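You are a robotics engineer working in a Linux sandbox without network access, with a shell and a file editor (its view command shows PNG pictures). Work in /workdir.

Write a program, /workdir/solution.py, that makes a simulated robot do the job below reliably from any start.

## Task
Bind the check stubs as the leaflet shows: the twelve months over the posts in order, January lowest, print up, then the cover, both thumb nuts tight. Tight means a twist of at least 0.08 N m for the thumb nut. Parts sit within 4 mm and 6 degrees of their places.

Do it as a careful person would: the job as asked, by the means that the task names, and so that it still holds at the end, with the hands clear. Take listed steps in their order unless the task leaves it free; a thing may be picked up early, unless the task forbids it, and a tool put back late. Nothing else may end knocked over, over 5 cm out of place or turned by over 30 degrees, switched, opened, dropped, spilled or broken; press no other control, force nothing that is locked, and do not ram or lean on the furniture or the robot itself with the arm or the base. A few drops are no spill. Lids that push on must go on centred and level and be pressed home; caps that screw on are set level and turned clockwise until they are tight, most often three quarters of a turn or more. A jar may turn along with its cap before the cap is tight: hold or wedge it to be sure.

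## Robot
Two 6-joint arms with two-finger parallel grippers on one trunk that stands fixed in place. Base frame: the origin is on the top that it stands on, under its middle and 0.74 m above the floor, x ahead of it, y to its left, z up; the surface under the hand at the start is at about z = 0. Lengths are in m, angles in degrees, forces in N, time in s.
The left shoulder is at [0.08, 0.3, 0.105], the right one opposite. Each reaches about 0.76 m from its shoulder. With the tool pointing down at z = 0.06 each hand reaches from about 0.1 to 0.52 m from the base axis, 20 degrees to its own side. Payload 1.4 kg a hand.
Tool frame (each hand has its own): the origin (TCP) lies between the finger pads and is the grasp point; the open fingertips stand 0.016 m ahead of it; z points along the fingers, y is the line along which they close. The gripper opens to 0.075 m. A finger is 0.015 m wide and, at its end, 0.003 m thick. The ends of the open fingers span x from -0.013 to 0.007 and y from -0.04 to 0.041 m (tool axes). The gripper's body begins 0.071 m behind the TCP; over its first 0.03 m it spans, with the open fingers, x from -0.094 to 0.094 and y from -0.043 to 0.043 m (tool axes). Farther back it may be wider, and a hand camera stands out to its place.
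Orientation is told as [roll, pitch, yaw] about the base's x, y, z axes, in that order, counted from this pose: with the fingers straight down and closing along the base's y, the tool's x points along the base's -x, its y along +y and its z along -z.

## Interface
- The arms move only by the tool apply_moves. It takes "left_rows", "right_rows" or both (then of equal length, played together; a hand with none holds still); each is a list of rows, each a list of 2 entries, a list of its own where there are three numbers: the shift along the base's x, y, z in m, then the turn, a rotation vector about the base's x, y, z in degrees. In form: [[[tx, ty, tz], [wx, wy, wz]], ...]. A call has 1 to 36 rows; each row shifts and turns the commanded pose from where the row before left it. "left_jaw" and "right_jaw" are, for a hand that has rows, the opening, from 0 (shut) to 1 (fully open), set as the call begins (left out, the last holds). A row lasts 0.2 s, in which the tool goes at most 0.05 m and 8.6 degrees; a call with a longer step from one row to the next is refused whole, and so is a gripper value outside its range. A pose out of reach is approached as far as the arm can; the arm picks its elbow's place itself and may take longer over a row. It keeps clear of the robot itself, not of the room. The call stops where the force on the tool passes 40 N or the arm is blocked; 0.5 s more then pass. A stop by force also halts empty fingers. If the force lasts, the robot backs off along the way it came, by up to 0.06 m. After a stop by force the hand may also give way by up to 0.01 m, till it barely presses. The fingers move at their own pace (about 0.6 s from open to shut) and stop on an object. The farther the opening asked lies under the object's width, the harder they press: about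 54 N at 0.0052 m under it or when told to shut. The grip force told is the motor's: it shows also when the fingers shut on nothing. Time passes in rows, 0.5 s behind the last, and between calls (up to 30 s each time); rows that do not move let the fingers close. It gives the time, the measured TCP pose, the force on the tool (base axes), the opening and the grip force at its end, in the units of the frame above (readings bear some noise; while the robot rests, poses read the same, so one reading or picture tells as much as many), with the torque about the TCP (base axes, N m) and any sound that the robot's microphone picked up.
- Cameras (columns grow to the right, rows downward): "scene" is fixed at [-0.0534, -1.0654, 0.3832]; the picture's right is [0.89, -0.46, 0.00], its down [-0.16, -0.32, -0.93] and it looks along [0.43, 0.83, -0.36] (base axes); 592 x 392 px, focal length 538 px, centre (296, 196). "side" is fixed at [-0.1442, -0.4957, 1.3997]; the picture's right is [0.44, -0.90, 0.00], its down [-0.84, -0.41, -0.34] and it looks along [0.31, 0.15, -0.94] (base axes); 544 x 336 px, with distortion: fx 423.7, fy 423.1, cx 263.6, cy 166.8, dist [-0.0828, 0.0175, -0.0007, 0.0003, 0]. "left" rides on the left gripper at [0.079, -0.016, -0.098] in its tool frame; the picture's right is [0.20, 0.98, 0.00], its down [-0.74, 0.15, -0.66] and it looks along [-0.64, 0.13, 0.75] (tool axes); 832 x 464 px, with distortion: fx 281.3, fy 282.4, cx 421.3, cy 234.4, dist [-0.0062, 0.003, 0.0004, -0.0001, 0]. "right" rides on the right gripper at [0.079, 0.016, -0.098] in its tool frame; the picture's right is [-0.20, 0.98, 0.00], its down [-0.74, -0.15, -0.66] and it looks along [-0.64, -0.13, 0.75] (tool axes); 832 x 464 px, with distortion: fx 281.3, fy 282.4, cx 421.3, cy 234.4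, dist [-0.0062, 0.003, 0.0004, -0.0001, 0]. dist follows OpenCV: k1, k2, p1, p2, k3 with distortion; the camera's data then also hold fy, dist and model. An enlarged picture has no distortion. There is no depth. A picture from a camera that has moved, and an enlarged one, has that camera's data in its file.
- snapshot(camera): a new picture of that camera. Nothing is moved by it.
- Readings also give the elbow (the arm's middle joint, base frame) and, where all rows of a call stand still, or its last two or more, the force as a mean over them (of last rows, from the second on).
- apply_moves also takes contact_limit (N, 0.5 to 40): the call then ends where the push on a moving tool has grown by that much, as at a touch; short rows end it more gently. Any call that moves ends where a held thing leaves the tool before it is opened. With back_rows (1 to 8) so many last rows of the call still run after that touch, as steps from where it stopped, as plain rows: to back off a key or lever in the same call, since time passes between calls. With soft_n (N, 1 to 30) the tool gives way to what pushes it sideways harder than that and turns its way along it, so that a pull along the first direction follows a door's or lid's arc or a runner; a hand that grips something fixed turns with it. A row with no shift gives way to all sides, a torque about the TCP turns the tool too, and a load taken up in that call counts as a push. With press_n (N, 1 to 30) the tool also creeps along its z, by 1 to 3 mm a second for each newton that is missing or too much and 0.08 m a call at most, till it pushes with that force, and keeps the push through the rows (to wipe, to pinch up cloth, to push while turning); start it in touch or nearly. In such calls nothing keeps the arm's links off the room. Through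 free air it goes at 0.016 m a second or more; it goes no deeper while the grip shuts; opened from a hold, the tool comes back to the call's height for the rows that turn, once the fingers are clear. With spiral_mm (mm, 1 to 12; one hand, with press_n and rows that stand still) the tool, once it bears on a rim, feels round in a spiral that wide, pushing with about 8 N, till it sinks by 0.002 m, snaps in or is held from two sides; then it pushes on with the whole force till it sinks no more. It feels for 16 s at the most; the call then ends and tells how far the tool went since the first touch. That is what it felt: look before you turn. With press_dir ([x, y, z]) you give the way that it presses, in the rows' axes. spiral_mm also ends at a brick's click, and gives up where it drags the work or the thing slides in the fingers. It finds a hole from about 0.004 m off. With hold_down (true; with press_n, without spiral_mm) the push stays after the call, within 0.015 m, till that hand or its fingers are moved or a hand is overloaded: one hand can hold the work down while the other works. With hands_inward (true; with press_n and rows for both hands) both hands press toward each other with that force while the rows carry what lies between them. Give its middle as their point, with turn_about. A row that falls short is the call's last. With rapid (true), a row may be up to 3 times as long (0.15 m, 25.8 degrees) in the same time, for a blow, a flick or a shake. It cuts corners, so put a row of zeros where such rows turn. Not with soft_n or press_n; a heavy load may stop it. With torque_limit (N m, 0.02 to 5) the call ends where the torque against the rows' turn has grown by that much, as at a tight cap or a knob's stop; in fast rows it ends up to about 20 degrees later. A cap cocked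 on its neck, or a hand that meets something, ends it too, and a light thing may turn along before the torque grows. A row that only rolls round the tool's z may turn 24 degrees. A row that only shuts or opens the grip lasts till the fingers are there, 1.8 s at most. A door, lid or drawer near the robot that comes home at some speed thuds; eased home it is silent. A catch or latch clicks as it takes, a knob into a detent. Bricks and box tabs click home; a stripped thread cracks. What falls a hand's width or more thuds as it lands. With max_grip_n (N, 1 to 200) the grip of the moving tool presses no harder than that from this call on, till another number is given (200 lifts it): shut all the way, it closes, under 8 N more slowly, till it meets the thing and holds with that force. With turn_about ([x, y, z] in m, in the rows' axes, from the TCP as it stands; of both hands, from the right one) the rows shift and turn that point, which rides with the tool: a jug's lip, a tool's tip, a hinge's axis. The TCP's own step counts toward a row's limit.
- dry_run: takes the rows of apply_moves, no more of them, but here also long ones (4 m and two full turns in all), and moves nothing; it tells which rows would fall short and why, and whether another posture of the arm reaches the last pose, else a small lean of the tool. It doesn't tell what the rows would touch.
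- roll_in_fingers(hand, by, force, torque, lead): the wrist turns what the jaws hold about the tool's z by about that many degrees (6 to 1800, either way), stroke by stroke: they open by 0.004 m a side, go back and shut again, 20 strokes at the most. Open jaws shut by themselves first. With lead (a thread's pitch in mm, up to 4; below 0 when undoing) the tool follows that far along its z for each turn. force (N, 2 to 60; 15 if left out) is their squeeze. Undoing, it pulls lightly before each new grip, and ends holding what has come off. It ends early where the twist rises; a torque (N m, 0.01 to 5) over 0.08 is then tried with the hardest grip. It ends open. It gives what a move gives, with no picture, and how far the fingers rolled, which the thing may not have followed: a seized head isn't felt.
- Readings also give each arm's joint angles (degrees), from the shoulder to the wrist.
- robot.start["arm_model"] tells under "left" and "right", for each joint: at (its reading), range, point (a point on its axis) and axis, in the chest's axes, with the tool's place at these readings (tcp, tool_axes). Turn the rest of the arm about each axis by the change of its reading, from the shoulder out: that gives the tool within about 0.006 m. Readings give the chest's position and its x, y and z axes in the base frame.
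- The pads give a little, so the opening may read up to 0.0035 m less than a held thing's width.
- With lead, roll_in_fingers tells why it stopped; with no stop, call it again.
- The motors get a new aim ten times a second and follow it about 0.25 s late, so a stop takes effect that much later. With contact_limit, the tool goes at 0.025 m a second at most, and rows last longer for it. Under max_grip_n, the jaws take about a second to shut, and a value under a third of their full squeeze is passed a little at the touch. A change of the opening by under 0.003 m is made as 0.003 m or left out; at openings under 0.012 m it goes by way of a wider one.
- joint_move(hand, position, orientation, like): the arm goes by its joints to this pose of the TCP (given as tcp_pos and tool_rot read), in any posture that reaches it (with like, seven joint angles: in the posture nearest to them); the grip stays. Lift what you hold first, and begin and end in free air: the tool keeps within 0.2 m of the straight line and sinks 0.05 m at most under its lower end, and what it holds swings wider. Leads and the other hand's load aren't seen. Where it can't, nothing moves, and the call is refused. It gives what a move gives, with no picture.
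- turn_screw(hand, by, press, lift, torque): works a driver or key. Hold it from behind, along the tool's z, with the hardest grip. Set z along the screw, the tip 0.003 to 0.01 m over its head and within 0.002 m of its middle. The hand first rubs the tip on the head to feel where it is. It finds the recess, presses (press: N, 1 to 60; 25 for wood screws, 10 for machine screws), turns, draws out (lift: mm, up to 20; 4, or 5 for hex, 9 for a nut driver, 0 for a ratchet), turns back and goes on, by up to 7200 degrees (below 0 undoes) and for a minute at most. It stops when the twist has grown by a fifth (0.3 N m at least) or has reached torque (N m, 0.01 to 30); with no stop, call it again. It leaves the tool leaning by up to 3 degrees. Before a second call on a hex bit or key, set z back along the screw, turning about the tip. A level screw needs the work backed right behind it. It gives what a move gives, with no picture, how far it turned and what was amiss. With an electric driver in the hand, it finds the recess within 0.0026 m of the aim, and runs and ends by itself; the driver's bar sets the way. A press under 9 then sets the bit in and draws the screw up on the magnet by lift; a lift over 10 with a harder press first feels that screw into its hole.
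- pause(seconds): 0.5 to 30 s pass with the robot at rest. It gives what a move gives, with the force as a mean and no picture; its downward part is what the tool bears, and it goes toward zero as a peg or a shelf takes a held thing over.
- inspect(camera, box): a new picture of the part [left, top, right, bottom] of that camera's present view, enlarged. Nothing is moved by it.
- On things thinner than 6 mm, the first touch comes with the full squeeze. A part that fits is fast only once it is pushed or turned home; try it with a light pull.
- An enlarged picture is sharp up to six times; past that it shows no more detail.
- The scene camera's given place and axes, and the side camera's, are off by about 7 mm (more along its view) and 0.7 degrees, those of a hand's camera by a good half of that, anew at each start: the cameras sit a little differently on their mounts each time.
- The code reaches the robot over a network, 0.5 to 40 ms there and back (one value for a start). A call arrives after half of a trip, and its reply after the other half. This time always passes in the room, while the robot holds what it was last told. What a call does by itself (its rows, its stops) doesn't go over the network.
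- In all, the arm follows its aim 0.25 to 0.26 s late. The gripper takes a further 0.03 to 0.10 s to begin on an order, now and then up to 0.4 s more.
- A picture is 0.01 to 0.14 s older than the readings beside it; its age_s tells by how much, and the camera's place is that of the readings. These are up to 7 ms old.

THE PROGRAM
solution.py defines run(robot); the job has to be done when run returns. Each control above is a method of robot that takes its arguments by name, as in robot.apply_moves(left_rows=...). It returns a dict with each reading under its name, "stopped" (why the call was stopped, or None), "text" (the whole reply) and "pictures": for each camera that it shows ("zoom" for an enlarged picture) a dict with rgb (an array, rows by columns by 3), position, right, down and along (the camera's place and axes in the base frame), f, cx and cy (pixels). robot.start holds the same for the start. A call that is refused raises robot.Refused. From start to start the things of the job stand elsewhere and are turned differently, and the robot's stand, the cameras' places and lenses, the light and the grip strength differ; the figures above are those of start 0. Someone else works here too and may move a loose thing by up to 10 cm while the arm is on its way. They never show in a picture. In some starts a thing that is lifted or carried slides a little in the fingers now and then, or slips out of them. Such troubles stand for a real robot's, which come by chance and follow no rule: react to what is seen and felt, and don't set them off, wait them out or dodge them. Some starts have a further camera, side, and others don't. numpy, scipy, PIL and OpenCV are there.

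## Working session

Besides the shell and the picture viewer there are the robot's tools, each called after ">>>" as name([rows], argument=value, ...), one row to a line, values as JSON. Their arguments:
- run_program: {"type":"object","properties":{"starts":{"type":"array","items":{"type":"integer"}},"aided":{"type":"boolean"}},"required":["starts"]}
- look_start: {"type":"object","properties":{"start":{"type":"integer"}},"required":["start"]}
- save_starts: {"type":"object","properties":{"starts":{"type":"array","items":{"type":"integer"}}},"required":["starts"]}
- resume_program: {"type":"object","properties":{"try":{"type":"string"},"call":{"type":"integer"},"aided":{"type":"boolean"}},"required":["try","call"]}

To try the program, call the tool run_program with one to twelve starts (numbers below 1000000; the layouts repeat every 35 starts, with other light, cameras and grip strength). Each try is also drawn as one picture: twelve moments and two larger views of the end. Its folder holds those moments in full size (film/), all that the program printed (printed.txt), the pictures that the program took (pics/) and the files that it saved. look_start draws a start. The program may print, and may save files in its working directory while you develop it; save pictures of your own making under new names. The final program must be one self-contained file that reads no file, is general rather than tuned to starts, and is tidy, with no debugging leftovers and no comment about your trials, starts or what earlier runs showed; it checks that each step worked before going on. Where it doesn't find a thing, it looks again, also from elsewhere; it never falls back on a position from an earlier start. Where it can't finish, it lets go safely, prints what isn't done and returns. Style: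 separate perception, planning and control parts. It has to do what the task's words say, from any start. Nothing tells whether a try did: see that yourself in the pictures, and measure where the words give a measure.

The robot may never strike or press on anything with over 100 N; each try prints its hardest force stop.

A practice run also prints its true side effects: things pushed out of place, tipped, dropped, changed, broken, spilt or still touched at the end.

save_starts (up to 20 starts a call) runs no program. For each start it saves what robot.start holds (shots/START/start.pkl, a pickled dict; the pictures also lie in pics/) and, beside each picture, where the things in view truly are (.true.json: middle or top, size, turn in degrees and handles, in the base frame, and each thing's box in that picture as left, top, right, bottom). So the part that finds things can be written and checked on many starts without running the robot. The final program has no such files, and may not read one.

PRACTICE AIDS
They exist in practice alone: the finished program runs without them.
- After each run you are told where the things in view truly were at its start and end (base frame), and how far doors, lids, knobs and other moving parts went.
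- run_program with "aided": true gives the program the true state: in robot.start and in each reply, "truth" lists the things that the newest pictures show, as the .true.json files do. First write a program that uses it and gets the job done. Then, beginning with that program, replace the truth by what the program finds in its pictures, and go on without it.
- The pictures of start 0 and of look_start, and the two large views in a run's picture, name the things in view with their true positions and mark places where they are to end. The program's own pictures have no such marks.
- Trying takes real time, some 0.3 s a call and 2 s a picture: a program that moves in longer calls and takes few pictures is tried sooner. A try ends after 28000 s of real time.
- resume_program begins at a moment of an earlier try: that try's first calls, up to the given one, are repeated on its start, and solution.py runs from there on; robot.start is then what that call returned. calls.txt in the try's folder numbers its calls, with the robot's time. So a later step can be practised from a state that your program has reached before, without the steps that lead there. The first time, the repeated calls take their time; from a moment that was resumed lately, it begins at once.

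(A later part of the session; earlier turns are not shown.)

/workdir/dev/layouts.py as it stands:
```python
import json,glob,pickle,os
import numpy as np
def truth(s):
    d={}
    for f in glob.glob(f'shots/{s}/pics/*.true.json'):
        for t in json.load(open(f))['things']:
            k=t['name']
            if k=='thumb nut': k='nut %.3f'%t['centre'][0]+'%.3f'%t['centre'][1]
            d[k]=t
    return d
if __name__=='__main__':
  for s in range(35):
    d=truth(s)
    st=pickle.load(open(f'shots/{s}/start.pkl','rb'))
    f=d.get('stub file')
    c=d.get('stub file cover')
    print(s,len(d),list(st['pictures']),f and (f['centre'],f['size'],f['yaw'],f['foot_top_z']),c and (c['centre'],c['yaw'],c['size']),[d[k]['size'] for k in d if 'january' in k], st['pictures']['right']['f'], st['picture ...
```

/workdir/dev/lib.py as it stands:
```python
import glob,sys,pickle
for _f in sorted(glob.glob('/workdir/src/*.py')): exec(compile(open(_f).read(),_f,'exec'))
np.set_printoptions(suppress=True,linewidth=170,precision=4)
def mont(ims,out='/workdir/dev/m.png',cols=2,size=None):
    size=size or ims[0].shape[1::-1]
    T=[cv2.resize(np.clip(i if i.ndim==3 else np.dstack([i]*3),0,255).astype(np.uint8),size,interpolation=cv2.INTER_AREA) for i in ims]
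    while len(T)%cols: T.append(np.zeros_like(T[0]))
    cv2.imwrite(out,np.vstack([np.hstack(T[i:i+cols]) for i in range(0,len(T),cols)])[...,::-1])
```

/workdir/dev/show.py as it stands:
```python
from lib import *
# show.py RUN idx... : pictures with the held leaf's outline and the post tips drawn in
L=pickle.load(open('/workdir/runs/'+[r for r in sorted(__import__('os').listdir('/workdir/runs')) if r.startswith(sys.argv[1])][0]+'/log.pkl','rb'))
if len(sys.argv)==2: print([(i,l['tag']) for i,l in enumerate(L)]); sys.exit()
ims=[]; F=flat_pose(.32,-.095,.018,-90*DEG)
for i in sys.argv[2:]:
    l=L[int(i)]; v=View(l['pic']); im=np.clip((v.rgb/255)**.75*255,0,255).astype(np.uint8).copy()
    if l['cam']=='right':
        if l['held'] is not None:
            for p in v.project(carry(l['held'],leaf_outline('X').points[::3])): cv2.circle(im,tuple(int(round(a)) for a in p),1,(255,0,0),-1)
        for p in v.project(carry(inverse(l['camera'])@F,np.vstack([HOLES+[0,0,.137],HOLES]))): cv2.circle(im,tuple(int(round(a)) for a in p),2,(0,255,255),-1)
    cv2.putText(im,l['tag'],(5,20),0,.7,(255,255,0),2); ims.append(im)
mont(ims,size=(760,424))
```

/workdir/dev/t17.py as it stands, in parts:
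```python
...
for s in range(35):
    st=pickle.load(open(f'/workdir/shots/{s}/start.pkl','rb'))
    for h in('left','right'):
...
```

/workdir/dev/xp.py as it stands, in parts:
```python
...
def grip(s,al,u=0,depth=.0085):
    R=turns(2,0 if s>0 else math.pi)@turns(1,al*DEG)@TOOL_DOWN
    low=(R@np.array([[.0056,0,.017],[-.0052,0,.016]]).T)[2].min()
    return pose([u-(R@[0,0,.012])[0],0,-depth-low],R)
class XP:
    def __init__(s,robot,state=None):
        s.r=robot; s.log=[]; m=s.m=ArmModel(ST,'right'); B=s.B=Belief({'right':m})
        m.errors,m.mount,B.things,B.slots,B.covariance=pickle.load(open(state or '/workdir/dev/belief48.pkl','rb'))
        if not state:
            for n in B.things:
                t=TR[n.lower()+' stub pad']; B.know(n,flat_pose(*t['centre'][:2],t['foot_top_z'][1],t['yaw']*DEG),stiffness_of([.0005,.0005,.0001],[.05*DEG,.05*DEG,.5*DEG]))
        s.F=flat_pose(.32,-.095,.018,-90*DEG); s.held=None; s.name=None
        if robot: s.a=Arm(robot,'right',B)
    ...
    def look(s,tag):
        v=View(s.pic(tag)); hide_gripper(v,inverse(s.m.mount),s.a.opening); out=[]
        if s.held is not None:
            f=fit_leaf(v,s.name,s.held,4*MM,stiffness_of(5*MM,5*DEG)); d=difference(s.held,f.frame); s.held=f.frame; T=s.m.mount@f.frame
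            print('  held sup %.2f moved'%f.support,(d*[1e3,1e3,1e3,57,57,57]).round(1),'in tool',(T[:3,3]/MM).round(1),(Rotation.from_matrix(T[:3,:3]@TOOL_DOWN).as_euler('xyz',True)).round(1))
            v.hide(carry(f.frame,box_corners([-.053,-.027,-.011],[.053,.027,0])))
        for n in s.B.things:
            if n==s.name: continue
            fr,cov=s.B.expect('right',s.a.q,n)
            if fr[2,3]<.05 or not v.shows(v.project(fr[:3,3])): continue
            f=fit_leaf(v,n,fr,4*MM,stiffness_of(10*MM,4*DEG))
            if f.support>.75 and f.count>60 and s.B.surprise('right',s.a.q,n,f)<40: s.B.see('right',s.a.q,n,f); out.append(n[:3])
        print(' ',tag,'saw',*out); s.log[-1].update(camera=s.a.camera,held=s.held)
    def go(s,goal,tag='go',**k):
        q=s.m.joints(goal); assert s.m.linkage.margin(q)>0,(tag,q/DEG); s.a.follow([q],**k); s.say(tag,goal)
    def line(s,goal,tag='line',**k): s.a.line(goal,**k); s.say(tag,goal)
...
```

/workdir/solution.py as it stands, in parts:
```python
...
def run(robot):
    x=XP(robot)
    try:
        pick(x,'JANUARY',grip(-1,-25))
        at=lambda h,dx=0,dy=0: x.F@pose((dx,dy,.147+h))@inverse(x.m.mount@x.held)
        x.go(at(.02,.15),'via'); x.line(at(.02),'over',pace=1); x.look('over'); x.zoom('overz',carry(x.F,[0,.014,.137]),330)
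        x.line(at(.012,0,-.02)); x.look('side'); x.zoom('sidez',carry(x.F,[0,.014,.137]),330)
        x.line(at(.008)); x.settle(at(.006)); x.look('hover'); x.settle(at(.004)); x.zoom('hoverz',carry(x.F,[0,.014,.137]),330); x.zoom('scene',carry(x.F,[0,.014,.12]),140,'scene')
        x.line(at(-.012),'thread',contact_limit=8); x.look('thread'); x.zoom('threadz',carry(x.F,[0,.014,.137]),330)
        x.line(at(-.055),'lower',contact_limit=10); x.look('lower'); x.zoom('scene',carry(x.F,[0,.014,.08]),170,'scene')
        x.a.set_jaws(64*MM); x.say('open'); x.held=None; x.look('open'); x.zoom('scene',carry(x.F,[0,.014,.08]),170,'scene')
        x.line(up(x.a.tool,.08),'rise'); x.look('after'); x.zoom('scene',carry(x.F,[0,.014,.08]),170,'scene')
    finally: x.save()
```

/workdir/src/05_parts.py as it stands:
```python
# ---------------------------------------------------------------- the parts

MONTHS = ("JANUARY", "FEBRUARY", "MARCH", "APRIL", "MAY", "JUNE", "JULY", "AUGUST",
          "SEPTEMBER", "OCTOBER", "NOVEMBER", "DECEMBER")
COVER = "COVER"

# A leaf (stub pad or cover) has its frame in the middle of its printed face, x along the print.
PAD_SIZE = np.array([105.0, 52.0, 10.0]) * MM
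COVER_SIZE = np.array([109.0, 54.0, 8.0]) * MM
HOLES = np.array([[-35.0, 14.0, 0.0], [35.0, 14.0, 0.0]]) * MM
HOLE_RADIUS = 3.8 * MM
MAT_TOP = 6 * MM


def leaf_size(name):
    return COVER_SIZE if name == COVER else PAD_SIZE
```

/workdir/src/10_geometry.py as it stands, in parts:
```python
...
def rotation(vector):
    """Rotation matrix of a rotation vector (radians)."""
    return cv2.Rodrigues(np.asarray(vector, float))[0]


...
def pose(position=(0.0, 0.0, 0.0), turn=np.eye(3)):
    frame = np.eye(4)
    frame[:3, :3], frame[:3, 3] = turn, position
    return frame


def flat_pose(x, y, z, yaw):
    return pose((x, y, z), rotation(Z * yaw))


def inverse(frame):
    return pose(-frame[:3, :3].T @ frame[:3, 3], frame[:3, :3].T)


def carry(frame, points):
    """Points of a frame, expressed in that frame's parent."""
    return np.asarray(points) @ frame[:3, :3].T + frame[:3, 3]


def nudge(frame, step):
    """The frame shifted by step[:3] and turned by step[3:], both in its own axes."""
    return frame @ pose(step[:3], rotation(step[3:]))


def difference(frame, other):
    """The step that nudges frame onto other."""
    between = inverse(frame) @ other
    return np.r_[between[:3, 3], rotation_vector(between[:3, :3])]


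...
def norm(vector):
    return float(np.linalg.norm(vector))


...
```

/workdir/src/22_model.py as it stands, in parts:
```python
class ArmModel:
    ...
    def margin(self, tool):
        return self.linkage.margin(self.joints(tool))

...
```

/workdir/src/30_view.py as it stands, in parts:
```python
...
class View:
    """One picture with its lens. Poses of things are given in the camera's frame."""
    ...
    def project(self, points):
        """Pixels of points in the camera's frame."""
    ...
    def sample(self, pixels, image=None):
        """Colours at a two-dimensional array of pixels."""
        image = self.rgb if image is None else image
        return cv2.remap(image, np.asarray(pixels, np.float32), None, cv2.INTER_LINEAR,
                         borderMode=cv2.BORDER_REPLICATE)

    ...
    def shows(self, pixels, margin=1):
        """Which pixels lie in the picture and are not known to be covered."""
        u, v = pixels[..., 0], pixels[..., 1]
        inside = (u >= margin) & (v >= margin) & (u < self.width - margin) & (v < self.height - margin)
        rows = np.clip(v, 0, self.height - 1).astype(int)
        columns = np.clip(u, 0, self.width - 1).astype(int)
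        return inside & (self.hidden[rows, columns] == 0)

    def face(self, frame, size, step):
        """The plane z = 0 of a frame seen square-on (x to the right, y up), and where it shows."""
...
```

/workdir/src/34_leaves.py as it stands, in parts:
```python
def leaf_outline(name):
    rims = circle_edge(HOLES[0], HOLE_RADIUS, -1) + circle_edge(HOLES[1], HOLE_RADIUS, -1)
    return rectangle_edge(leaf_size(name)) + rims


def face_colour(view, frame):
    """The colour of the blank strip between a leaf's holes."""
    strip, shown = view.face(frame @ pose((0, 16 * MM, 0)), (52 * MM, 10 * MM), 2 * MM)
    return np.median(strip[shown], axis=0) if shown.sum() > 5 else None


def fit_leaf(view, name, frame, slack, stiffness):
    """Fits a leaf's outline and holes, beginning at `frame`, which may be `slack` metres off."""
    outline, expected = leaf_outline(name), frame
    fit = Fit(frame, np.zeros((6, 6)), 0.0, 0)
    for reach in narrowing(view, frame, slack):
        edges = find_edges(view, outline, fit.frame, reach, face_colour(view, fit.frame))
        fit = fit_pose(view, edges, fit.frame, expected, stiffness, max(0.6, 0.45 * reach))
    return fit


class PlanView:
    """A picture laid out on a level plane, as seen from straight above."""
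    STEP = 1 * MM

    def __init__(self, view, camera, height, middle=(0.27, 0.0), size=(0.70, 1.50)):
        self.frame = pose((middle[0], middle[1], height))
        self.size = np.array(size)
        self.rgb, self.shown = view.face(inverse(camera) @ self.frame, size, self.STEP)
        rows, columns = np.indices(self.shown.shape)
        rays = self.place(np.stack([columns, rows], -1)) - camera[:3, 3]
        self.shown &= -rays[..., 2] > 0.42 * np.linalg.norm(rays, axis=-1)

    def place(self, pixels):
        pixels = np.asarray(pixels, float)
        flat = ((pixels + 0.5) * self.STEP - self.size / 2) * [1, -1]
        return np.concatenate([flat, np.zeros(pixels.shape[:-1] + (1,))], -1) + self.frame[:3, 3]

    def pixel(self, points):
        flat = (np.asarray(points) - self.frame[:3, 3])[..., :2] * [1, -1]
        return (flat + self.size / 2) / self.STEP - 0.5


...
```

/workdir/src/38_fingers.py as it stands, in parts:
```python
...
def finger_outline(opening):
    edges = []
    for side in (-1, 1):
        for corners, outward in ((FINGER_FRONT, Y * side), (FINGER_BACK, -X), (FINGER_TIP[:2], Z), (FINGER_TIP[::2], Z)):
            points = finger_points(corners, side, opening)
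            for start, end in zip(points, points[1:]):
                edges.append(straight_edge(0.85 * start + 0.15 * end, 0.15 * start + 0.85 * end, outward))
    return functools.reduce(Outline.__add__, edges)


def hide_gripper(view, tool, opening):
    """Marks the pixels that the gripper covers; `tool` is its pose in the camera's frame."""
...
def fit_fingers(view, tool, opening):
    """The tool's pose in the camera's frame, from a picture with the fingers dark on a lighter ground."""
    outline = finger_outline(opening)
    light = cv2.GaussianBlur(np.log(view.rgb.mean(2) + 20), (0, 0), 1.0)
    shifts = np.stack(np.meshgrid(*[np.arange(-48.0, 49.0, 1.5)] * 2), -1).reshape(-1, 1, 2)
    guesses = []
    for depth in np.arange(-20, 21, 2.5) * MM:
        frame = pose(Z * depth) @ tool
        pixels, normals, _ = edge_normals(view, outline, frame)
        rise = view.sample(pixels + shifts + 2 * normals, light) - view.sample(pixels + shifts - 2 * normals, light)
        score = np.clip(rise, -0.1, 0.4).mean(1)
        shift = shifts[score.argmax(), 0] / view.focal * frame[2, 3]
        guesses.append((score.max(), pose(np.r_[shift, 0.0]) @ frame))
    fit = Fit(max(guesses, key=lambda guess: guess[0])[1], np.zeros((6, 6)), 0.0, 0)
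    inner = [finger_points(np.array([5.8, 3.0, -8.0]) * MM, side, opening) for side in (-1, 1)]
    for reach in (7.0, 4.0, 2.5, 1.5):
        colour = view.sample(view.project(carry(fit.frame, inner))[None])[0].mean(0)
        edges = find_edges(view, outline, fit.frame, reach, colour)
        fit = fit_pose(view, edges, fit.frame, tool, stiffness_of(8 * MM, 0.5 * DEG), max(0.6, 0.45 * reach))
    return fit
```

View /workdir/dev/m.png

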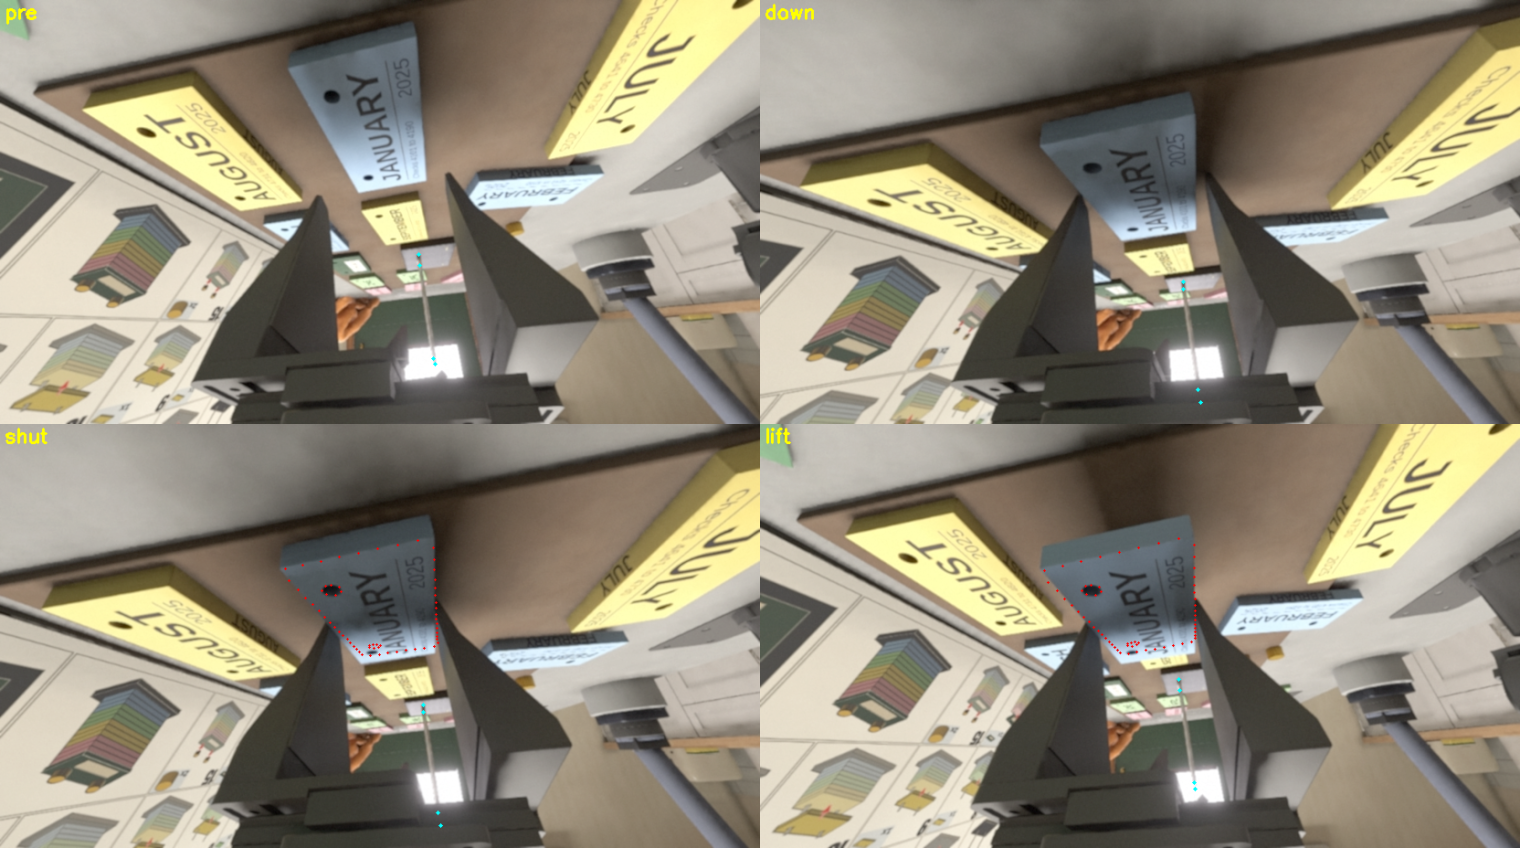

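```bash
cd /workdir; cat > src/32_edges.py <<'E'
@dataclass
class Outline:
    """Points on a model's edges, the directions across and along them, and how the light changes outward.

    A shade of 1 means lighter outward, -1 darker outward, 0 either.
    """
    points: np.ndarray
    outward: np.ndarray
    along: np.ndarray
    shade: np.ndarray

    def __getitem__(self, chosen):
        return Outline(*(part[chosen] for part in vars(self).values()))


def joined(outlines):
    return Outline(*(np.concatenate(parts) for parts in zip(*(vars(outline).values() for outline in outlines))))


def straight_edge(start, end, outward, shade=0, spacing=2 * MM):
    start, end = np.asarray(start, float), np.asarray(end, float)
    count = max(2, int(norm(end - start) / spacing))
    along = (end - start) / norm(end - start)
    return Outline(np.linspace(start, end, count), np.tile(outward, (count, 1)), np.tile(along, (count, 1)),
                   np.full(count, shade))


def rectangle_edge(size, middle=(0.0, 0.0, 0.0), shade=0, corner=2.5 * MM):
    edges = []
    for out, half_out, run, half_run in ((X, size[0] / 2, Y, size[1] / 2), (Y, size[1] / 2, X, size[0] / 2)):
        for side in (-1, 1):
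            foot, half = np.asarray(middle) + side * half_out * out, run * (half_run - corner)
            edges.append(straight_edge(foot - half, foot + half, side * out, shade))
    return joined(edges)


def circle_edge(middle, radius, shade=0, count=20):
    angle = np.arange(count) * 2 * math.pi / count
    radial = np.column_stack([np.cos(angle), np.sin(angle), np.zeros(count)])
    return Outline(middle + radius * radial, radial, np.cross(Z, radial), np.full(count, shade))


def slab_edges(view, frame, top, thickness):
    """The edges of a slab's top, and those of its foot that stand clear of them in the picture."""
    foot = Outline(top.points - Z * thickness, top.outward, top.along, top.shade)
    pixels, normals = edge_normals(view, top, frame)
    clear = ((view.project(carry(frame, foot.points)) - pixels) * normals).sum(1)
    return joined([top[(clear < 0.7) | (clear > 2.5)], foot[clear > 2.5][::2]])


def edge_normals(view, outline, frame):
    """Pixels of an outline and its outward normals in the picture."""
    pixels = view.project(carry(frame, outline.points))
    run = view.project(carry(frame, outline.points + 0.1 * MM * outline.along)) - pixels
    out = view.project(carry(frame, outline.points + 0.1 * MM * outline.outward)) - pixels
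    normals = run[:, ::-1] * [1, -1] / (np.linalg.norm(run, axis=1, keepdims=True) + 1e-12)
    return pixels, normals * np.sign((normals * out).sum(1))[:, None]


def edge_slopes(view, points, normals, frame):
    """How far each edge moves along its normal, in pixels, with a nudge of the frame."""
    x, y, z = carry(frame, points).T
    nx, ny = (normals * view.focal).T
    shift = np.column_stack([nx / z, ny / z, -(nx * x + ny * y) / z ** 2]) @ frame[:3, :3]
    return np.hstack([shift, np.cross(points, shift)])


def peak_near(values, index):
    """For each row, the place of the peak at or next to the sample `index`, in fractions of a sample."""
    rows = np.arange(len(values))
    index = index - 1 + np.argmax([values[rows, index + k] for k in (-1, 0, 1)], axis=0)
    before, at, after = (values[rows, index + k] for k in (-1, 0, 1))
    return index + np.clip(0.5 * (before - after) / np.minimum(before - 2 * at + after, -1e-9), -1, 1)


def row_slopes(colours):
    return ndimage.gaussian_filter1d(colours, 1.3, axis=1, order=1, mode="nearest")


class Profiles:
    """The picture along short lines across an outline, with the steps of colour that lie on them."""

    def __init__(self, view, outline, frame, reach):
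        pixels, normals = edge_normals(view, outline, frame)
        seen = view.shows(pixels + normals) & view.shows(pixels - normals) & (carry(frame, outline.points)[:, 2] > 0.02)
        self.count = int(seen.sum())
        if not self.count:
            return
        self.pitch = max(0.5, reach / 40)
        self.offsets = np.arange(-int(reach / self.pitch) - 4, int(reach / self.pitch) + 5) * self.pitch
        self.slopes = edge_slopes(view, outline.points[seen], normals[seen], frame)
        lines = pixels[seen, None] + normals[seen, None] * self.offsets[None, :, None]
        run = normals[seen, None, ::-1] * [1, -1]
        self.colours = sum(view.sample(lines + run * k) for k in (-1.0, 0.0, 1.0)) / 3
        rise = row_slopes(np.log(self.colours + 25))
        steep = np.linalg.norm(rise, axis=2)
        is_step = (steep == ndimage.maximum_filter1d(steep, 3, axis=1)) & (steep > 0.02) & view.shows(lines)
        is_step &= rise.sum(2) * outline.shade[seen, None] >= 0
        is_step[:, :3] = is_step[:, -3:] = False
        self.strength = is_step * steep / (steep + 0.05)

    def consensus(self, covariance, miss):
        """The nudge that puts most of the outline on steps; the prior is centred on the nudge `miss`."""
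        centre = self.slopes @ miss
        spread = np.sqrt(((self.slopes @ covariance) * self.slopes).sum(1) + 1)
        chance = self.strength ** 2 * np.exp(-0.5 * ((self.offsets - centre[:, None]) / spread[:, None]) ** 2) + 1e-12
        drawn = np.random.default_rng(0).choice(chance.size, (500, 7), p=(chance / chance.sum()).ravel())
        rows, columns = np.unravel_index(drawn, chance.shape)
        stiffness = np.linalg.inv(covariance)
        slopes = np.swapaxes(self.slopes[rows], 1, 2)
        pull = slopes @ (self.offsets[columns] - centre[rows])[..., None]
        steps = np.linalg.solve(slopes @ self.slopes[rows] + self.pitch ** 2 * stiffness, pull)[..., 0]
        steps = np.vstack([steps, np.zeros(6), -miss])
        near = ndimage.grey_dilation(self.strength, structure=np.array([[-0.5, -0.3, -0.1, 0, -0.1, -0.3, -0.5]]))
        places = np.clip(np.round(((steps + miss) @ self.slopes.T - self.offsets[0]) / self.pitch), 0, near.shape[1] - 1)
        score = near[np.arange(self.count), places.astype(int)].sum(1) - 0.5 * ((steps @ stiffness) * steps).sum(1)
        return steps[score.argmax()] + miss

    def nearest(self):
        """Which lines have a step, and its offset, measured in linear light."""
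        score = self.strength * np.exp(-0.5 * (self.offsets / 1.5) ** 2)
        steep = np.linalg.norm(row_slopes(self.colours ** GAMMA), axis=2)
        places = peak_near(steep, np.maximum(score.argmax(1), 3))
        return score.max(1) > 0, self.offsets[0] + self.pitch * places


@dataclass
class Fit:
    """A pose in the camera's frame, its information matrix, and the share and number of edges that agree."""
    frame: np.ndarray
    information: np.ndarray = field(default_factory=lambda: np.zeros((6, 6)))
    support: float = 0.0
    count: int = 0


def covariance_of(shift, turn):
    return np.diag(np.r_[np.broadcast_to(shift, 3), np.broadcast_to(turn, 3)] ** 2.0)


def fit_outline(view, outline_at, expected, covariance):
    """Fits a model to the picture's edges. `outline_at` gives the model's outline for a pose."""
    frame = expected
    outline = outline_at(frame)
    slopes = edge_slopes(view, outline.points, edge_normals(view, outline, frame)[1], frame)
    reach = min(2.5 * np.sqrt(np.percentile(((slopes @ covariance) * slopes).sum(1), 80)), 60.0)
    while reach > 1.5:
        profiles = Profiles(view, outline_at(frame), frame, reach + 1)
        if profiles.count < 8:
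            return Fit(expected)
        frame = nudge(frame, profiles.consensus(covariance, difference(frame, expected)))
        reach *= 0.35
    stiffness = np.linalg.inv(covariance) / 9
    for tolerance in (1.5, 0.9, 0.6):
        profiles = Profiles(view, outline_at(frame), frame, 2.5)
        if profiles.count < 8:
            return Fit(expected)
        found, offsets = profiles.nearest()
        step, hold = np.zeros(6), stiffness @ difference(frame, expected)
        for _ in range(4):
            misses = offsets - profiles.slopes @ step
            weighted = profiles.slopes.T * found / (1 + (misses / tolerance) ** 2) ** 2 / 0.8 ** 2
            information = weighted @ profiles.slopes
            step = np.linalg.solve(information + stiffness, weighted @ offsets + hold)
        frame = nudge(frame, step)
    agree = int((found & (np.abs(misses) < 0.8)).sum())
    return Fit(frame, information, agree / profiles.count, agree)
E
python - <<'E'
p='/workdir/src/34_leaves.py'; s=open(p).read()
a=s.index('def leaf_outline'); b=s.index('def face_colour'); c=s.index('def fit_leaf'); d=s.index('class PlanView')
s='''def leaf_outline(view, name, frame):
    size = leaf_size(name)
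    edges = [slab_edges(view, frame, rectangle_edge(size), size[2])]
    edges += [circle_edge(hole, HOLE_RADIUS, 1) for hole in HOLES]
    if name == COVER:
        edges.append(rectangle_edge(LABEL_SIZE, LABEL_MIDDLE, -1))
    return joined(edges)


def fit_leaf(view, name, frame, covariance):
    return fit_outline(view, functools.partial(leaf_outline, view, name), frame, covariance)


'''+s[b:c]+s[d:]
open(p,'w').write(s)
p='/workdir/src/05_parts.py'; s=open(p).read()
s=s.replace("MAT_TOP","LABEL_SIZE, LABEL_MIDDLE = (70 * MM, 22 * MM), (0.0, -11 * MM, 0.0)\nMAT_TOP")
open(p,'w').write(s)
p='/workdir/src/38_fingers.py'; s=open(p).read()
s=s.replace("0.85 * end, outward))\n    return functools.reduce(Outline.__add__, edges)","0.85 * end, outward, 1))\n    return joined(edges)")
s=s.replace("pixels, normals, _ =","pixels, normals =")
a=s.index("    fit = Fit(max(")
s=s[:a]+'''    rough = max(guesses, key=lambda guess: guess[0])[1]
    return fit_outline(view, lambda _: outline, rough, covariance_of(2 * MM, 0.2 * DEG))
'''
open(p,'w').write(s)
p='/workdir/dev/xp.py'; s=open(p).read()
s=s.replace("4*MM,stiffness_of(5*MM,5*DEG)","covariance_of(2*MM,[1.5*DEG,4*DEG,1.5*DEG])").replace("f=fit_leaf(v,n,fr,4*MM,stiffness_of(10*MM,4*DEG))","f=fit_leaf(v,n,fr,4*cov)").replace("stiffness_of([.0005,.0005,.0001],[.05*DEG,.05*DEG,.5*DEG])","np.linalg.inv(covariance_of([.0005,.0005,.0001],[.05*DEG,.05*DEG,.5*DEG]))")
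open(p,'w').write(s)
p='/workdir/dev/show.py'; s=open(p).read()
s=s.replace("leaf_outline('X').points[::3]","leaf_outline(v,'X',l['held']).points[::3]")
open(p,'w').write(s)
E
cd dev; cat > t20.py <<'E'
from xp import *
import time
L=pickle.load(open('/workdir/runs/008_start48/log.pkl','rb')); x=XP(None); ims=[]; rng=np.random.default_rng(1)
for l in L:
    v=View(l['pic']); hide_gripper(v,inverse(x.m.mount),l['read']['right_width']); im=np.clip((v.rgb/255)**.75*255,0,255).astype(np.uint8).copy()
    for n in('JANUARY','AUGUST','SEPTEMBER','FEBRUARY'):
        fr=inverse(l['camera'])@x.B.things[n]
        if l['tag']=='lift' and n=='JANUARY': fr=l['held']
        t=time.time(); f0=fit_leaf(v,n,fr,covariance_of(2*MM,2*DEG)); t=time.time()-t; ok=0
        for k in range(10):
            f=fit_leaf(v,n,nudge(fr,rng.normal(size=6)*np.r_[[2*MM]*3,[2*DEG]*3]),covariance_of(2.5*MM,2.5*DEG)); ok+=norm(difference(f.frame,f0.frame)[:3])<1*MM
        print(l['tag'],n[:3],'%.2f %d'%(f0.support,f0.count),(difference(fr,f0.frame)*[1e3,1e3,1e3,57,57,57]).round(1),ok,'%.3f'%t)
        for p in v.project(carry(f0.frame,leaf_outline(v,n,f0.frame).points[::2])): cv2.circle(im,tuple(int(round(a)) for a in p),1,(255,0,0),-1)
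    ims.append(im)
mont([ims[0],ims[4]])
E
python t20.py
```

```text
pre JAN 1.00 196 [-0.6 -0.1 -0.4  0.1  0.3 -0. ] 10 0.019
pre AUG 0.98 216 [-0.1 -0.  -0.   0.1  0.1  0. ] 10 0.017
pre SEP 1.00 196 [ 0.2 -0.   0.2 -0.2  0.2 -0. ] 9 0.011
pre FEB 0.90 165 [ 0.9 -1.5  0.7 -0.1 -0.3 -0.5] 10 0.012
near JAN 0.98 193 [-0.4 -0.  -0.3 -0.1  0.2  0. ] 10 0.015
near AUG 0.97 208 [-0.1  0.2 -0.1  0.1  0.1  0.1] 10 0.016
near SEP 1.00 167 [-1.1  0.2 -0.3 -0.2  0.2  0.2] 10 0.011
near FEB 0.96 142 [ 1.3 -2.4  0.8 -0.1 -0.2 -0.7] 9 0.011
down JAN 0.93 178 [-0.2 -0.1 -0.  -0.1  0.2 -0. ] 9 0.016
down AUG 0.96 192 [-0.3  0.5 -0.3  0.2  0.1  0. ] 5 0.016
down SEP 0.95 139 [ 2.9 -0.8  0.7 -0.  -0.   0. ] 3 0.011
down FEB 0.96 129 [ 1.1 -1.7  0.5  0.  -0.1 -0.4] 5 0.010
shut JAN 0.96 149 [-0.1  0.3  0.1 -0.1  0.2 -0.1] 10 0.014
shut AUG 0.98 209 [ 0.  -0.   0.   0.   0.1  0. ] 8 0.017
shut SEP 0.93 141 [-0.9  0.  -0.2  0.   0.2  0.2] 8 0.010
shut FEB 0.95 146 [ 0.7 -1.6  0.4  0.  -0.2 -0.8] 10 0.010
lift JAN 0.97 152 [-1.   0.7  2.8 -1.5  4.4 -0.8] 8 0.013
lift AUG 0.97 213 [-0.1  0.  -0.1  0.1  0.1 -0. ] 8 0.015
lift SEP 0.61 120 [-2.7 -2.4 -0.6 -0.6  0.2 -3.8] 1 0.010
lift FEB 0.91 193 [ 0.4 -0.8  0.3  0.  -0.1 -0.3] 10 0.011
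```

View /workdir/dev/m.png

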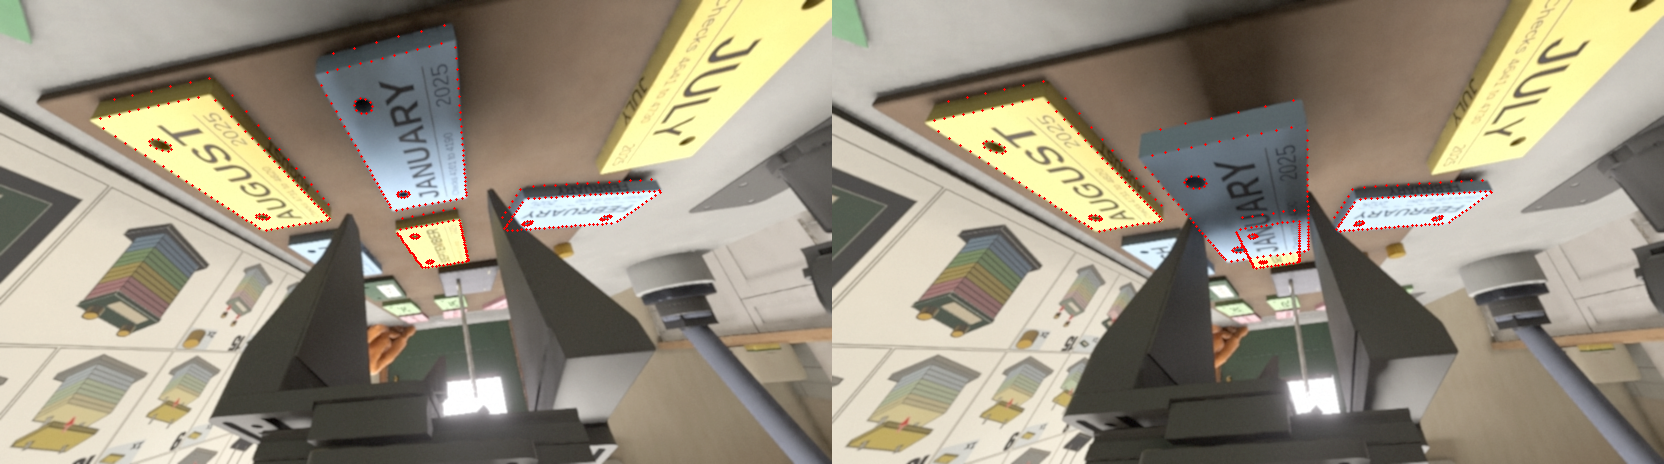

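```bash
cd /workdir; python - <<'E'
p='/workdir/src/32_edges.py'; s=open(p).read()
a=s.index("        steps = np.vstack([steps, np.zeros(6), -miss])"); b=s.index("    def nearest")
s=s[:a]+'''        steps = np.vstack([steps, np.zeros(6), -miss])
        around = np.array([np.roll(self.strength, -k, axis=1) * math.exp(-k * k / 5) for k in range(-3, 4)])
        worth, target = around.max(0), self.offsets + (around.argmax(0) - 3) * self.pitch - centre[:, None]
        lines = np.arange(self.count)
        for keep in (40, 20, 8, 1):
            places = np.round(((steps + miss) @ self.slopes.T - self.offsets[0]) / self.pitch)
            places = np.clip(places, 0, len(self.offsets) - 1).astype(int)
            score = worth[lines, places].sum(1) - 0.5 * ((steps @ stiffness) * steps).sum(1)
            places = places[np.argsort(-score)[:keep]]
            weighted = self.slopes.T * worth[lines, places][:, None]
            pull = weighted @ target[lines, places][..., None]
            steps = np.linalg.solve(weighted @ self.slopes + self.pitch ** 2 * stiffness, pull)[..., 0]
        return steps[0] + miss

'''+s[b:]
open(p,'w').write(s)
p='/workdir/solution.py'; s=open(p).read()
s=s.replace("x.go(at(.02,.15),'via'); x.line(at(.02),'over',pace=1);","x.go(at(.02,.15)@pose(turn=rotation(Y*-.4)) if x.m.margin(at(.02,.15)@pose(turn=rotation(Y*-.4)))>0 else at(.02,.08),'via'); x.go(at(.02),'over');")
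open(p,'w').write(s)
E
cd dev; python t20.py | awk '{printf "%s %s %s %s | ", $1,$2,$3,$(NF-1)}'; python - <<'E'
from xp import *
x=XP(None); G=grip(-1,-25)
for dx in(.08,.15):
  for p in(-.4,0,.4): T=x.F@pose((dx,0,.167))@G@pose(turn=rotation(Y*p)); print(dx,p,x.m.margin(T)/DEG)
E
```

```text
pre JAN 1.00 10 | pre AUG 0.98 10 | pre SEP 1.00 9 | pre FEB 0.90 10 | near JAN 0.98 10 | near AUG 0.97 10 | near SEP 1.00 10 | near FEB 0.96 10 | down JAN 0.93 10 | down AUG 0.96 7 | down SEP 0.97 8 | down FEB 0.96 4 | shut JAN 0.95 10 | shut AUG 0.98 9 | shut SEP 0.93 8 | shut FEB 0.96 10 | lift JAN 0.97 8 | lift AUG 0.97 10 | lift SEP 0.54 1 | lift FEB 0.91 10 | 0.08 -0.4 6.1657918951988915
0.08 0 2.8714275139266645
0.08 0.4 -5.265530431518449
0.15 -0.4 -10.168461300819406
0.15 0 -3.8225869354492223
0.15 0.4 -4.81277337474933
```

>>> run_program(starts=[48], aided=true)

```text
start 48: the program ran to its end; ended at 32 s after 42 calls; force stops 0; side effects: none; picture: runs/009_start48/film.png
truly, at the start (base frame, m): stub file middle [0.32, -0.095, 0.081], turned -90.0 degrees; january stub pad middle [0.35, -0.378, 0.011], turned -88.0 degrees; february stub pad middle [0.234, -0.277, 0.011], turned -10.0 degrees; march stub pad middle [0.445, -0.242, 0.011], turned -90.0 degrees; april stub pad middle [0.35, 0.052, 0.011], turned -86.0 degrees; may stub pad middle [0.115, 0.148, 0.005], turned -83.0 degrees; june stub pad middle [0.445, 0.052, 0.011], turned -88.0 degrees; july stub pad middle [0.215, -0.384, 0.011], turned 95.0 degrees; august stub pad middle [0.445, -0.378, 0.011], turned -90.0 degrees; september stub pad middle [0.35, -0.242, 0.011], turned -86.0 degrees; october stub pad middle [0.242, 0.13, 0.011], turned -113.0 degrees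; november stub pad middle [0.445, 0.188, 0.011], turned -88.0 degrees; december stub pad middle [0.35, 0.188, 0.011], turned -93.0 degrees; stub file cover middle [0.445, -0.095, 0.01], turned -92.0 degrees; thumb nut middle [0.211, -0.172, 0.013], turned -175.0 degrees; thumb nut middle [0.247, -0.157, 0.013], turned -102.0 degrees
truly, at the end (base frame, m): stub file middle [0.32, -0.095, 0.081], turned -90.0 degrees; january stub pad middle [0.32, -0.095, 0.023], turned -90.0 degrees; february stub pad middle [0.234, -0.277, 0.011], turned -10.0 degrees; march stub pad middle [0.445, -0.242, 0.011], turned -90.0 degrees; april stub pad middle [0.35, 0.052, 0.011], turned -86.0 degrees; may stub pad middle [0.115, 0.148, 0.005], turned -83.0 degrees; june stub pad middle [0.445, 0.052, 0.011], turned -88.0 degrees; july stub pad middle [0.215, -0.384, 0.011], turned 95.0 degrees; august stub pad middle [0.445, -0.378, 0.011], turned -90.0 degrees; september stub pad middle [0.35, -0.242, 0.011], turned -86.0 degrees; october stub pad middle [0.242, 0.13, 0.011], turned -113.0 degrees; november stub pad middle [0.445, 0.188, 0.011], turned -88.0 degrees; december stub pad middle [0.35, 0.188, 0.011], turned -93.0 degrees; stub file cover middle [0.445, -0.095, 0.01], turned -92.0 degrees; thumb nut middle [0.211, -0.172, 0.013], turned -174.0 degrees; thumb nut middle [0.247, -0.157, 0.013], turned -102.0 degrees
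[-3.1, 2.0, -0.4] w 0.064 0.0  
  down saw SEP AUG JAN FEB JUL
shut 11.3 [ 350.6 -383.    24.3]  F [0.0, -0.3, 0.3] w 0.0511 15.8  
  held sup 0.93 moved [-0.5  0.3  0.2  0.2  0.2  0.2] in tool [-1.1 -0.1  9.4] [ -0.1 -24.9 180. ]
  shut saw JUN SEP AUG FEB JUL
lift 13.2 [ 349.8 -384.2   62.5] err [-0.6 -0.9 -1.7] [-0.2  0.5 -0.1] F [-2.1, 1.0, -1.1] w 0.0511 16.0  
  held sup 0.93 moved [ 0.1 -0.   0.1 -0.1 -0.2 -0.1] in tool [-1.1 -0.   9.3] [  -0.1  -25.  -179.9]
  lift saw NOV JUN AUG FEB JUL
via 15.6 [ 321.3 -181.3  192.1] err [ 1.3 -1.4 -0.8] [-0.1  0.2 -0.2] F [2.4, 0.7, 1.4] w 0.0511 16.2  
over 17.2 [318.  -99.1 195.2] err [-2.   0.9  2.2] [ 0.1 -0.1  0. ] F [2.0, 1.8, 1.9] w 0.0511 16.3  
  held sup 0.95 moved [-0.1  0.  -0.1  0.1  0.1  0. ] in tool [-1.1 -0.1  9.4] [  -0.1  -25.  -179.9]
  over saw MAY OCT
line 19.0 [ 300.7 -100.9  183.6] err [ 0.8 -0.9 -1.4] [-0.1 -0.1 -0.2] F [0.2, -0.4, -0.4] w 0.0511 16.2  
  held sup 0.95 moved [-0.1  0.1 -0.1 -0.1  0.   0.1] in tool [-1.2 -0.1  9.5] [   0.  -25. -180.]
  side saw MAY
line 20.5 [318.9 -99.3 181.6] err [-1.   0.7  0.5] [-0.  -0.1  0.2] F [3.2, 2.3, 1.7] w 0.0511 16.1  
  settle 21.3 [319.8 -98.3 179.4] err [-0.1  1.8  0.3] [0.1 0.  0.1] F [-1.8, -0.7, -2.6] w 0.0511 16.6  
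  settle 22.0 [ 320.3 -100.4  179. ] err [ 0.4 -0.3 -0.1] [-0. -0.  0.] F [4.5, 1.2, 1.4] w 0.0511 16.9  
  held sup 0.93 moved [ 0.1 -0.   0.   0.  -0.1 -0. ] in tool [-1.1 -0.1  9.5] [  -0.   -25.  -179.9]
  hover saw MAY OCT
  settle 23.0 [ 320.  -100.9  177.3] err [ 0.1 -0.9  0.2] [-0.1  0.  -0.4] F [3.9, 2.0, 1.5] w 0.0511 16.0  
  settle 23.9 [ 319.1 -100.   176.6] err [-0.8  0.  -0.5] [0.1 0.1 0.2] F [2.4, 0.5, 1.6] w 0.0511 15.9  
  settle 24.6 [ 319.8 -100.1  176.7] err [-0.1 -0.  -0.4] [ 0.1  0.1 -0. ] F [-1.4, 0.4, -1.5] w 0.0511 16.2  
thread 25.9 [ 320.5 -100.4  161.2] err [ 0.6 -0.4  0.1] [ 0.  -0.2  0. ] F [2.8, 2.3, 2.1] w 0.0511 15.9  
  held sup 0.87 moved [ 0.1 -0.1  0.1  0.1 -0.1 -0. ] in tool [-1.1 -0.   9.3] [  -0.1  -25.1 -179.9]
  thread saw MAY OCT
lower 28.6 [319.8 -99.7 118.3] err [-0.2  0.2  0.3] [-0.1  0.  -0.1] F [-2.2, -1.3, -2.4] w 0.0511 15.9  
  held sup 0.92 moved [-0.1 -0.  -0.  -0.1  0.   0.1] in tool [-1.1  0.   9.4] [ -0. -25. 180.]
  lower saw JUN MAY OCT
open 29.6 [ 320.8 -100.1  118.8]  F [0.5, 1.1, 0.3] w 0.064 0.0  
  open saw DEC JUN APR MAY
rise 31.6 [320.2 -99.7 199.1] err [-0.5  0.5  0.5] [ 0.4 -0.4  0.1] F [-3.3, -1.0, -3.4] w 0.064 0.1  
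  after saw NOV DEC JUN APR MAY OCT
```

```bash
cd /workdir/dev; python show.py 009; grep -i -E "sound|thud|heard" ../runs/009_start48/*.txt | head; python show.py 009 5 6 7 8 10 13
```

```text
[(0, 'pre'), (1, 'near'), (2, 'down'), (3, 'shut'), (4, 'lift'), (5, 'over'), (6, 'overz'), (7, 'side'), (8, 'sidez'), (9, 'hover'), (10, 'hoverz'), (11, 'scene'), (12, 'thread'), (13, 'threadz'), (14, 'lower'), (15, 'scene'), (16, 'open'), (17, 'scene'), (18, 'after'), (19, 'scene')]
```

View /workdir/dev/m.png

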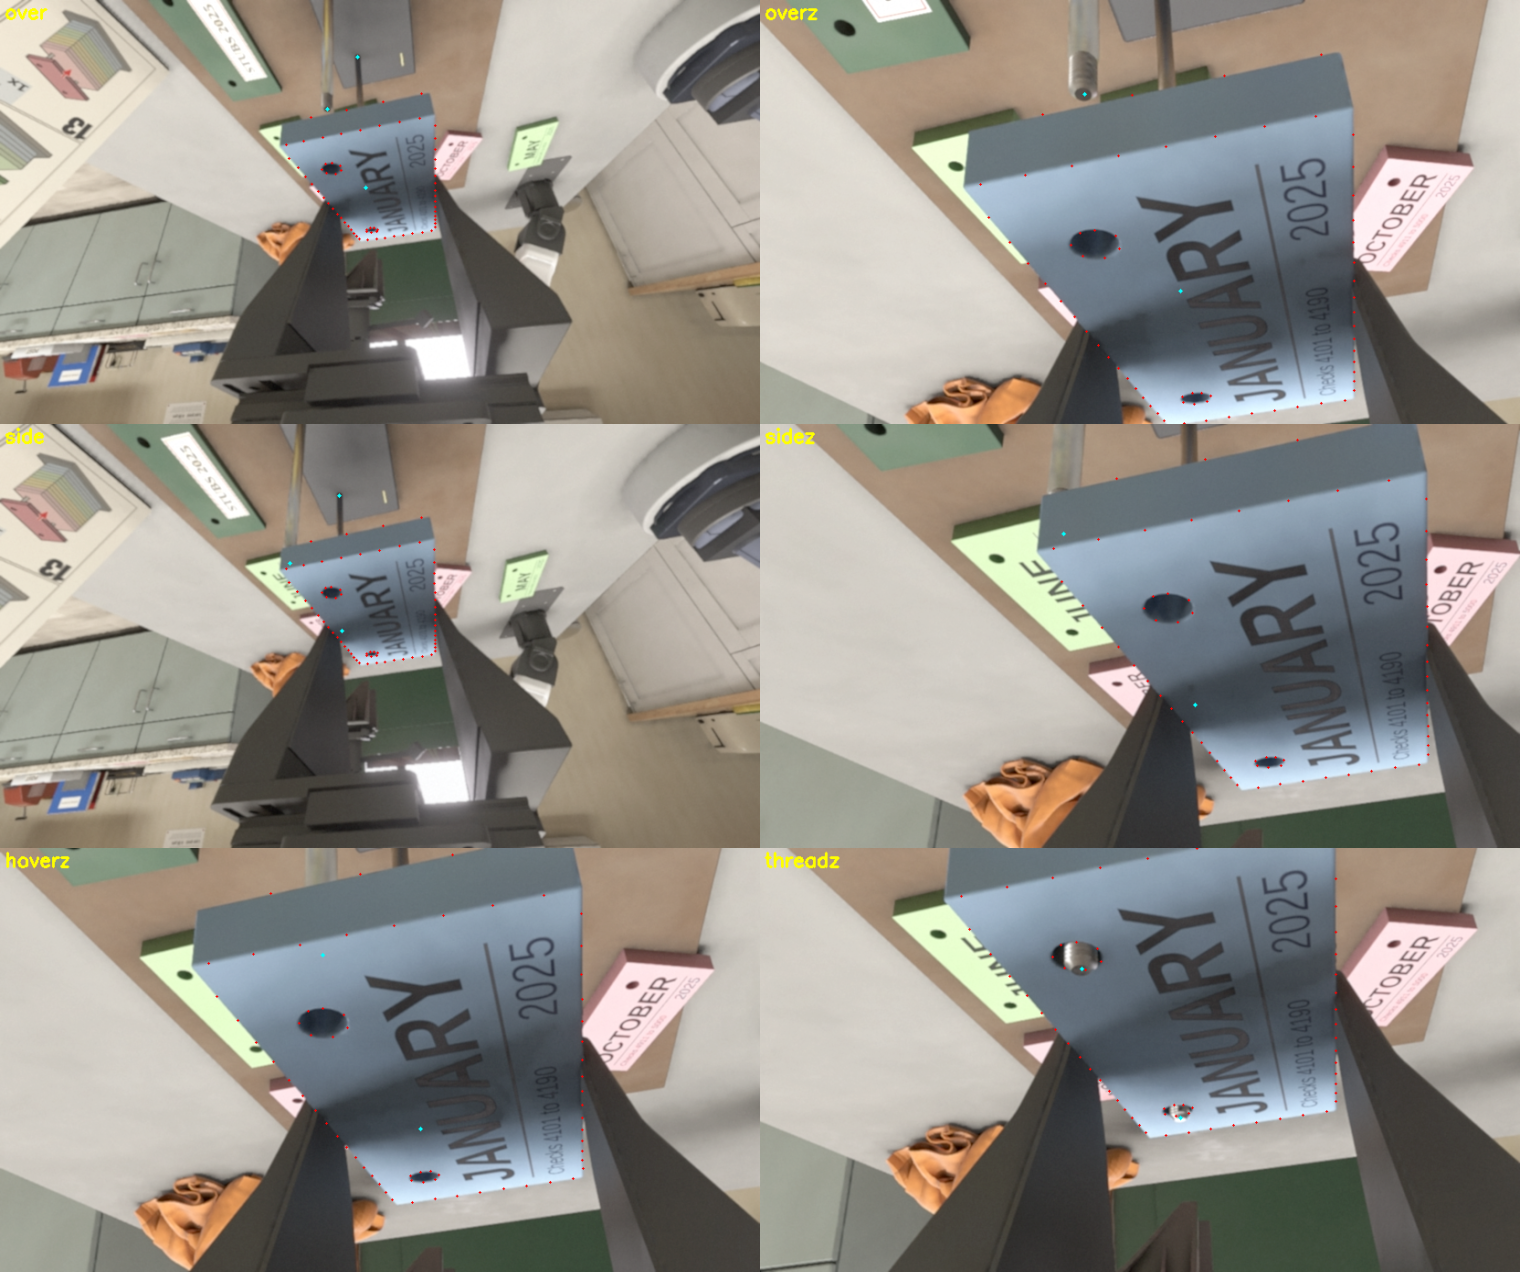

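```bash
cd /workdir/dev; python - <<'E'
from lib import *
import os; os.chdir('/workdir')
from layouts import truth
ims=[]
for s in range(35):
    st=pickle.load(open(f'/workdir/shots/{s}/start.pkl','rb')); d=truth(s); f=d['stub file']
    print(s,f['centre'][:2],f['yaw'],'S' if 'side' in st['pictures'] else '',end=' | ')
    if 'side' in st['pictures'] and (s in(15,21) or len(ims)<10):
        v=View(st['pictures']['side']); im,sh=v.face(inverse(v.told)@flat_pose(.3,0,.006,-math.pi/2),(1.7,1.1),.004); im=np.clip(im,0,255).astype(np.uint8).copy(); cv2.putText(im,str(s),(5,20),0,.7,(255,255,0),2); ims.append(im)
mont(ims[:12],cols=4)
E
```

```text
Traceback (most recent call last):
  File "<stdin>", line 3, in <module>
ModuleNotFoundError: No module named 'layouts'
```

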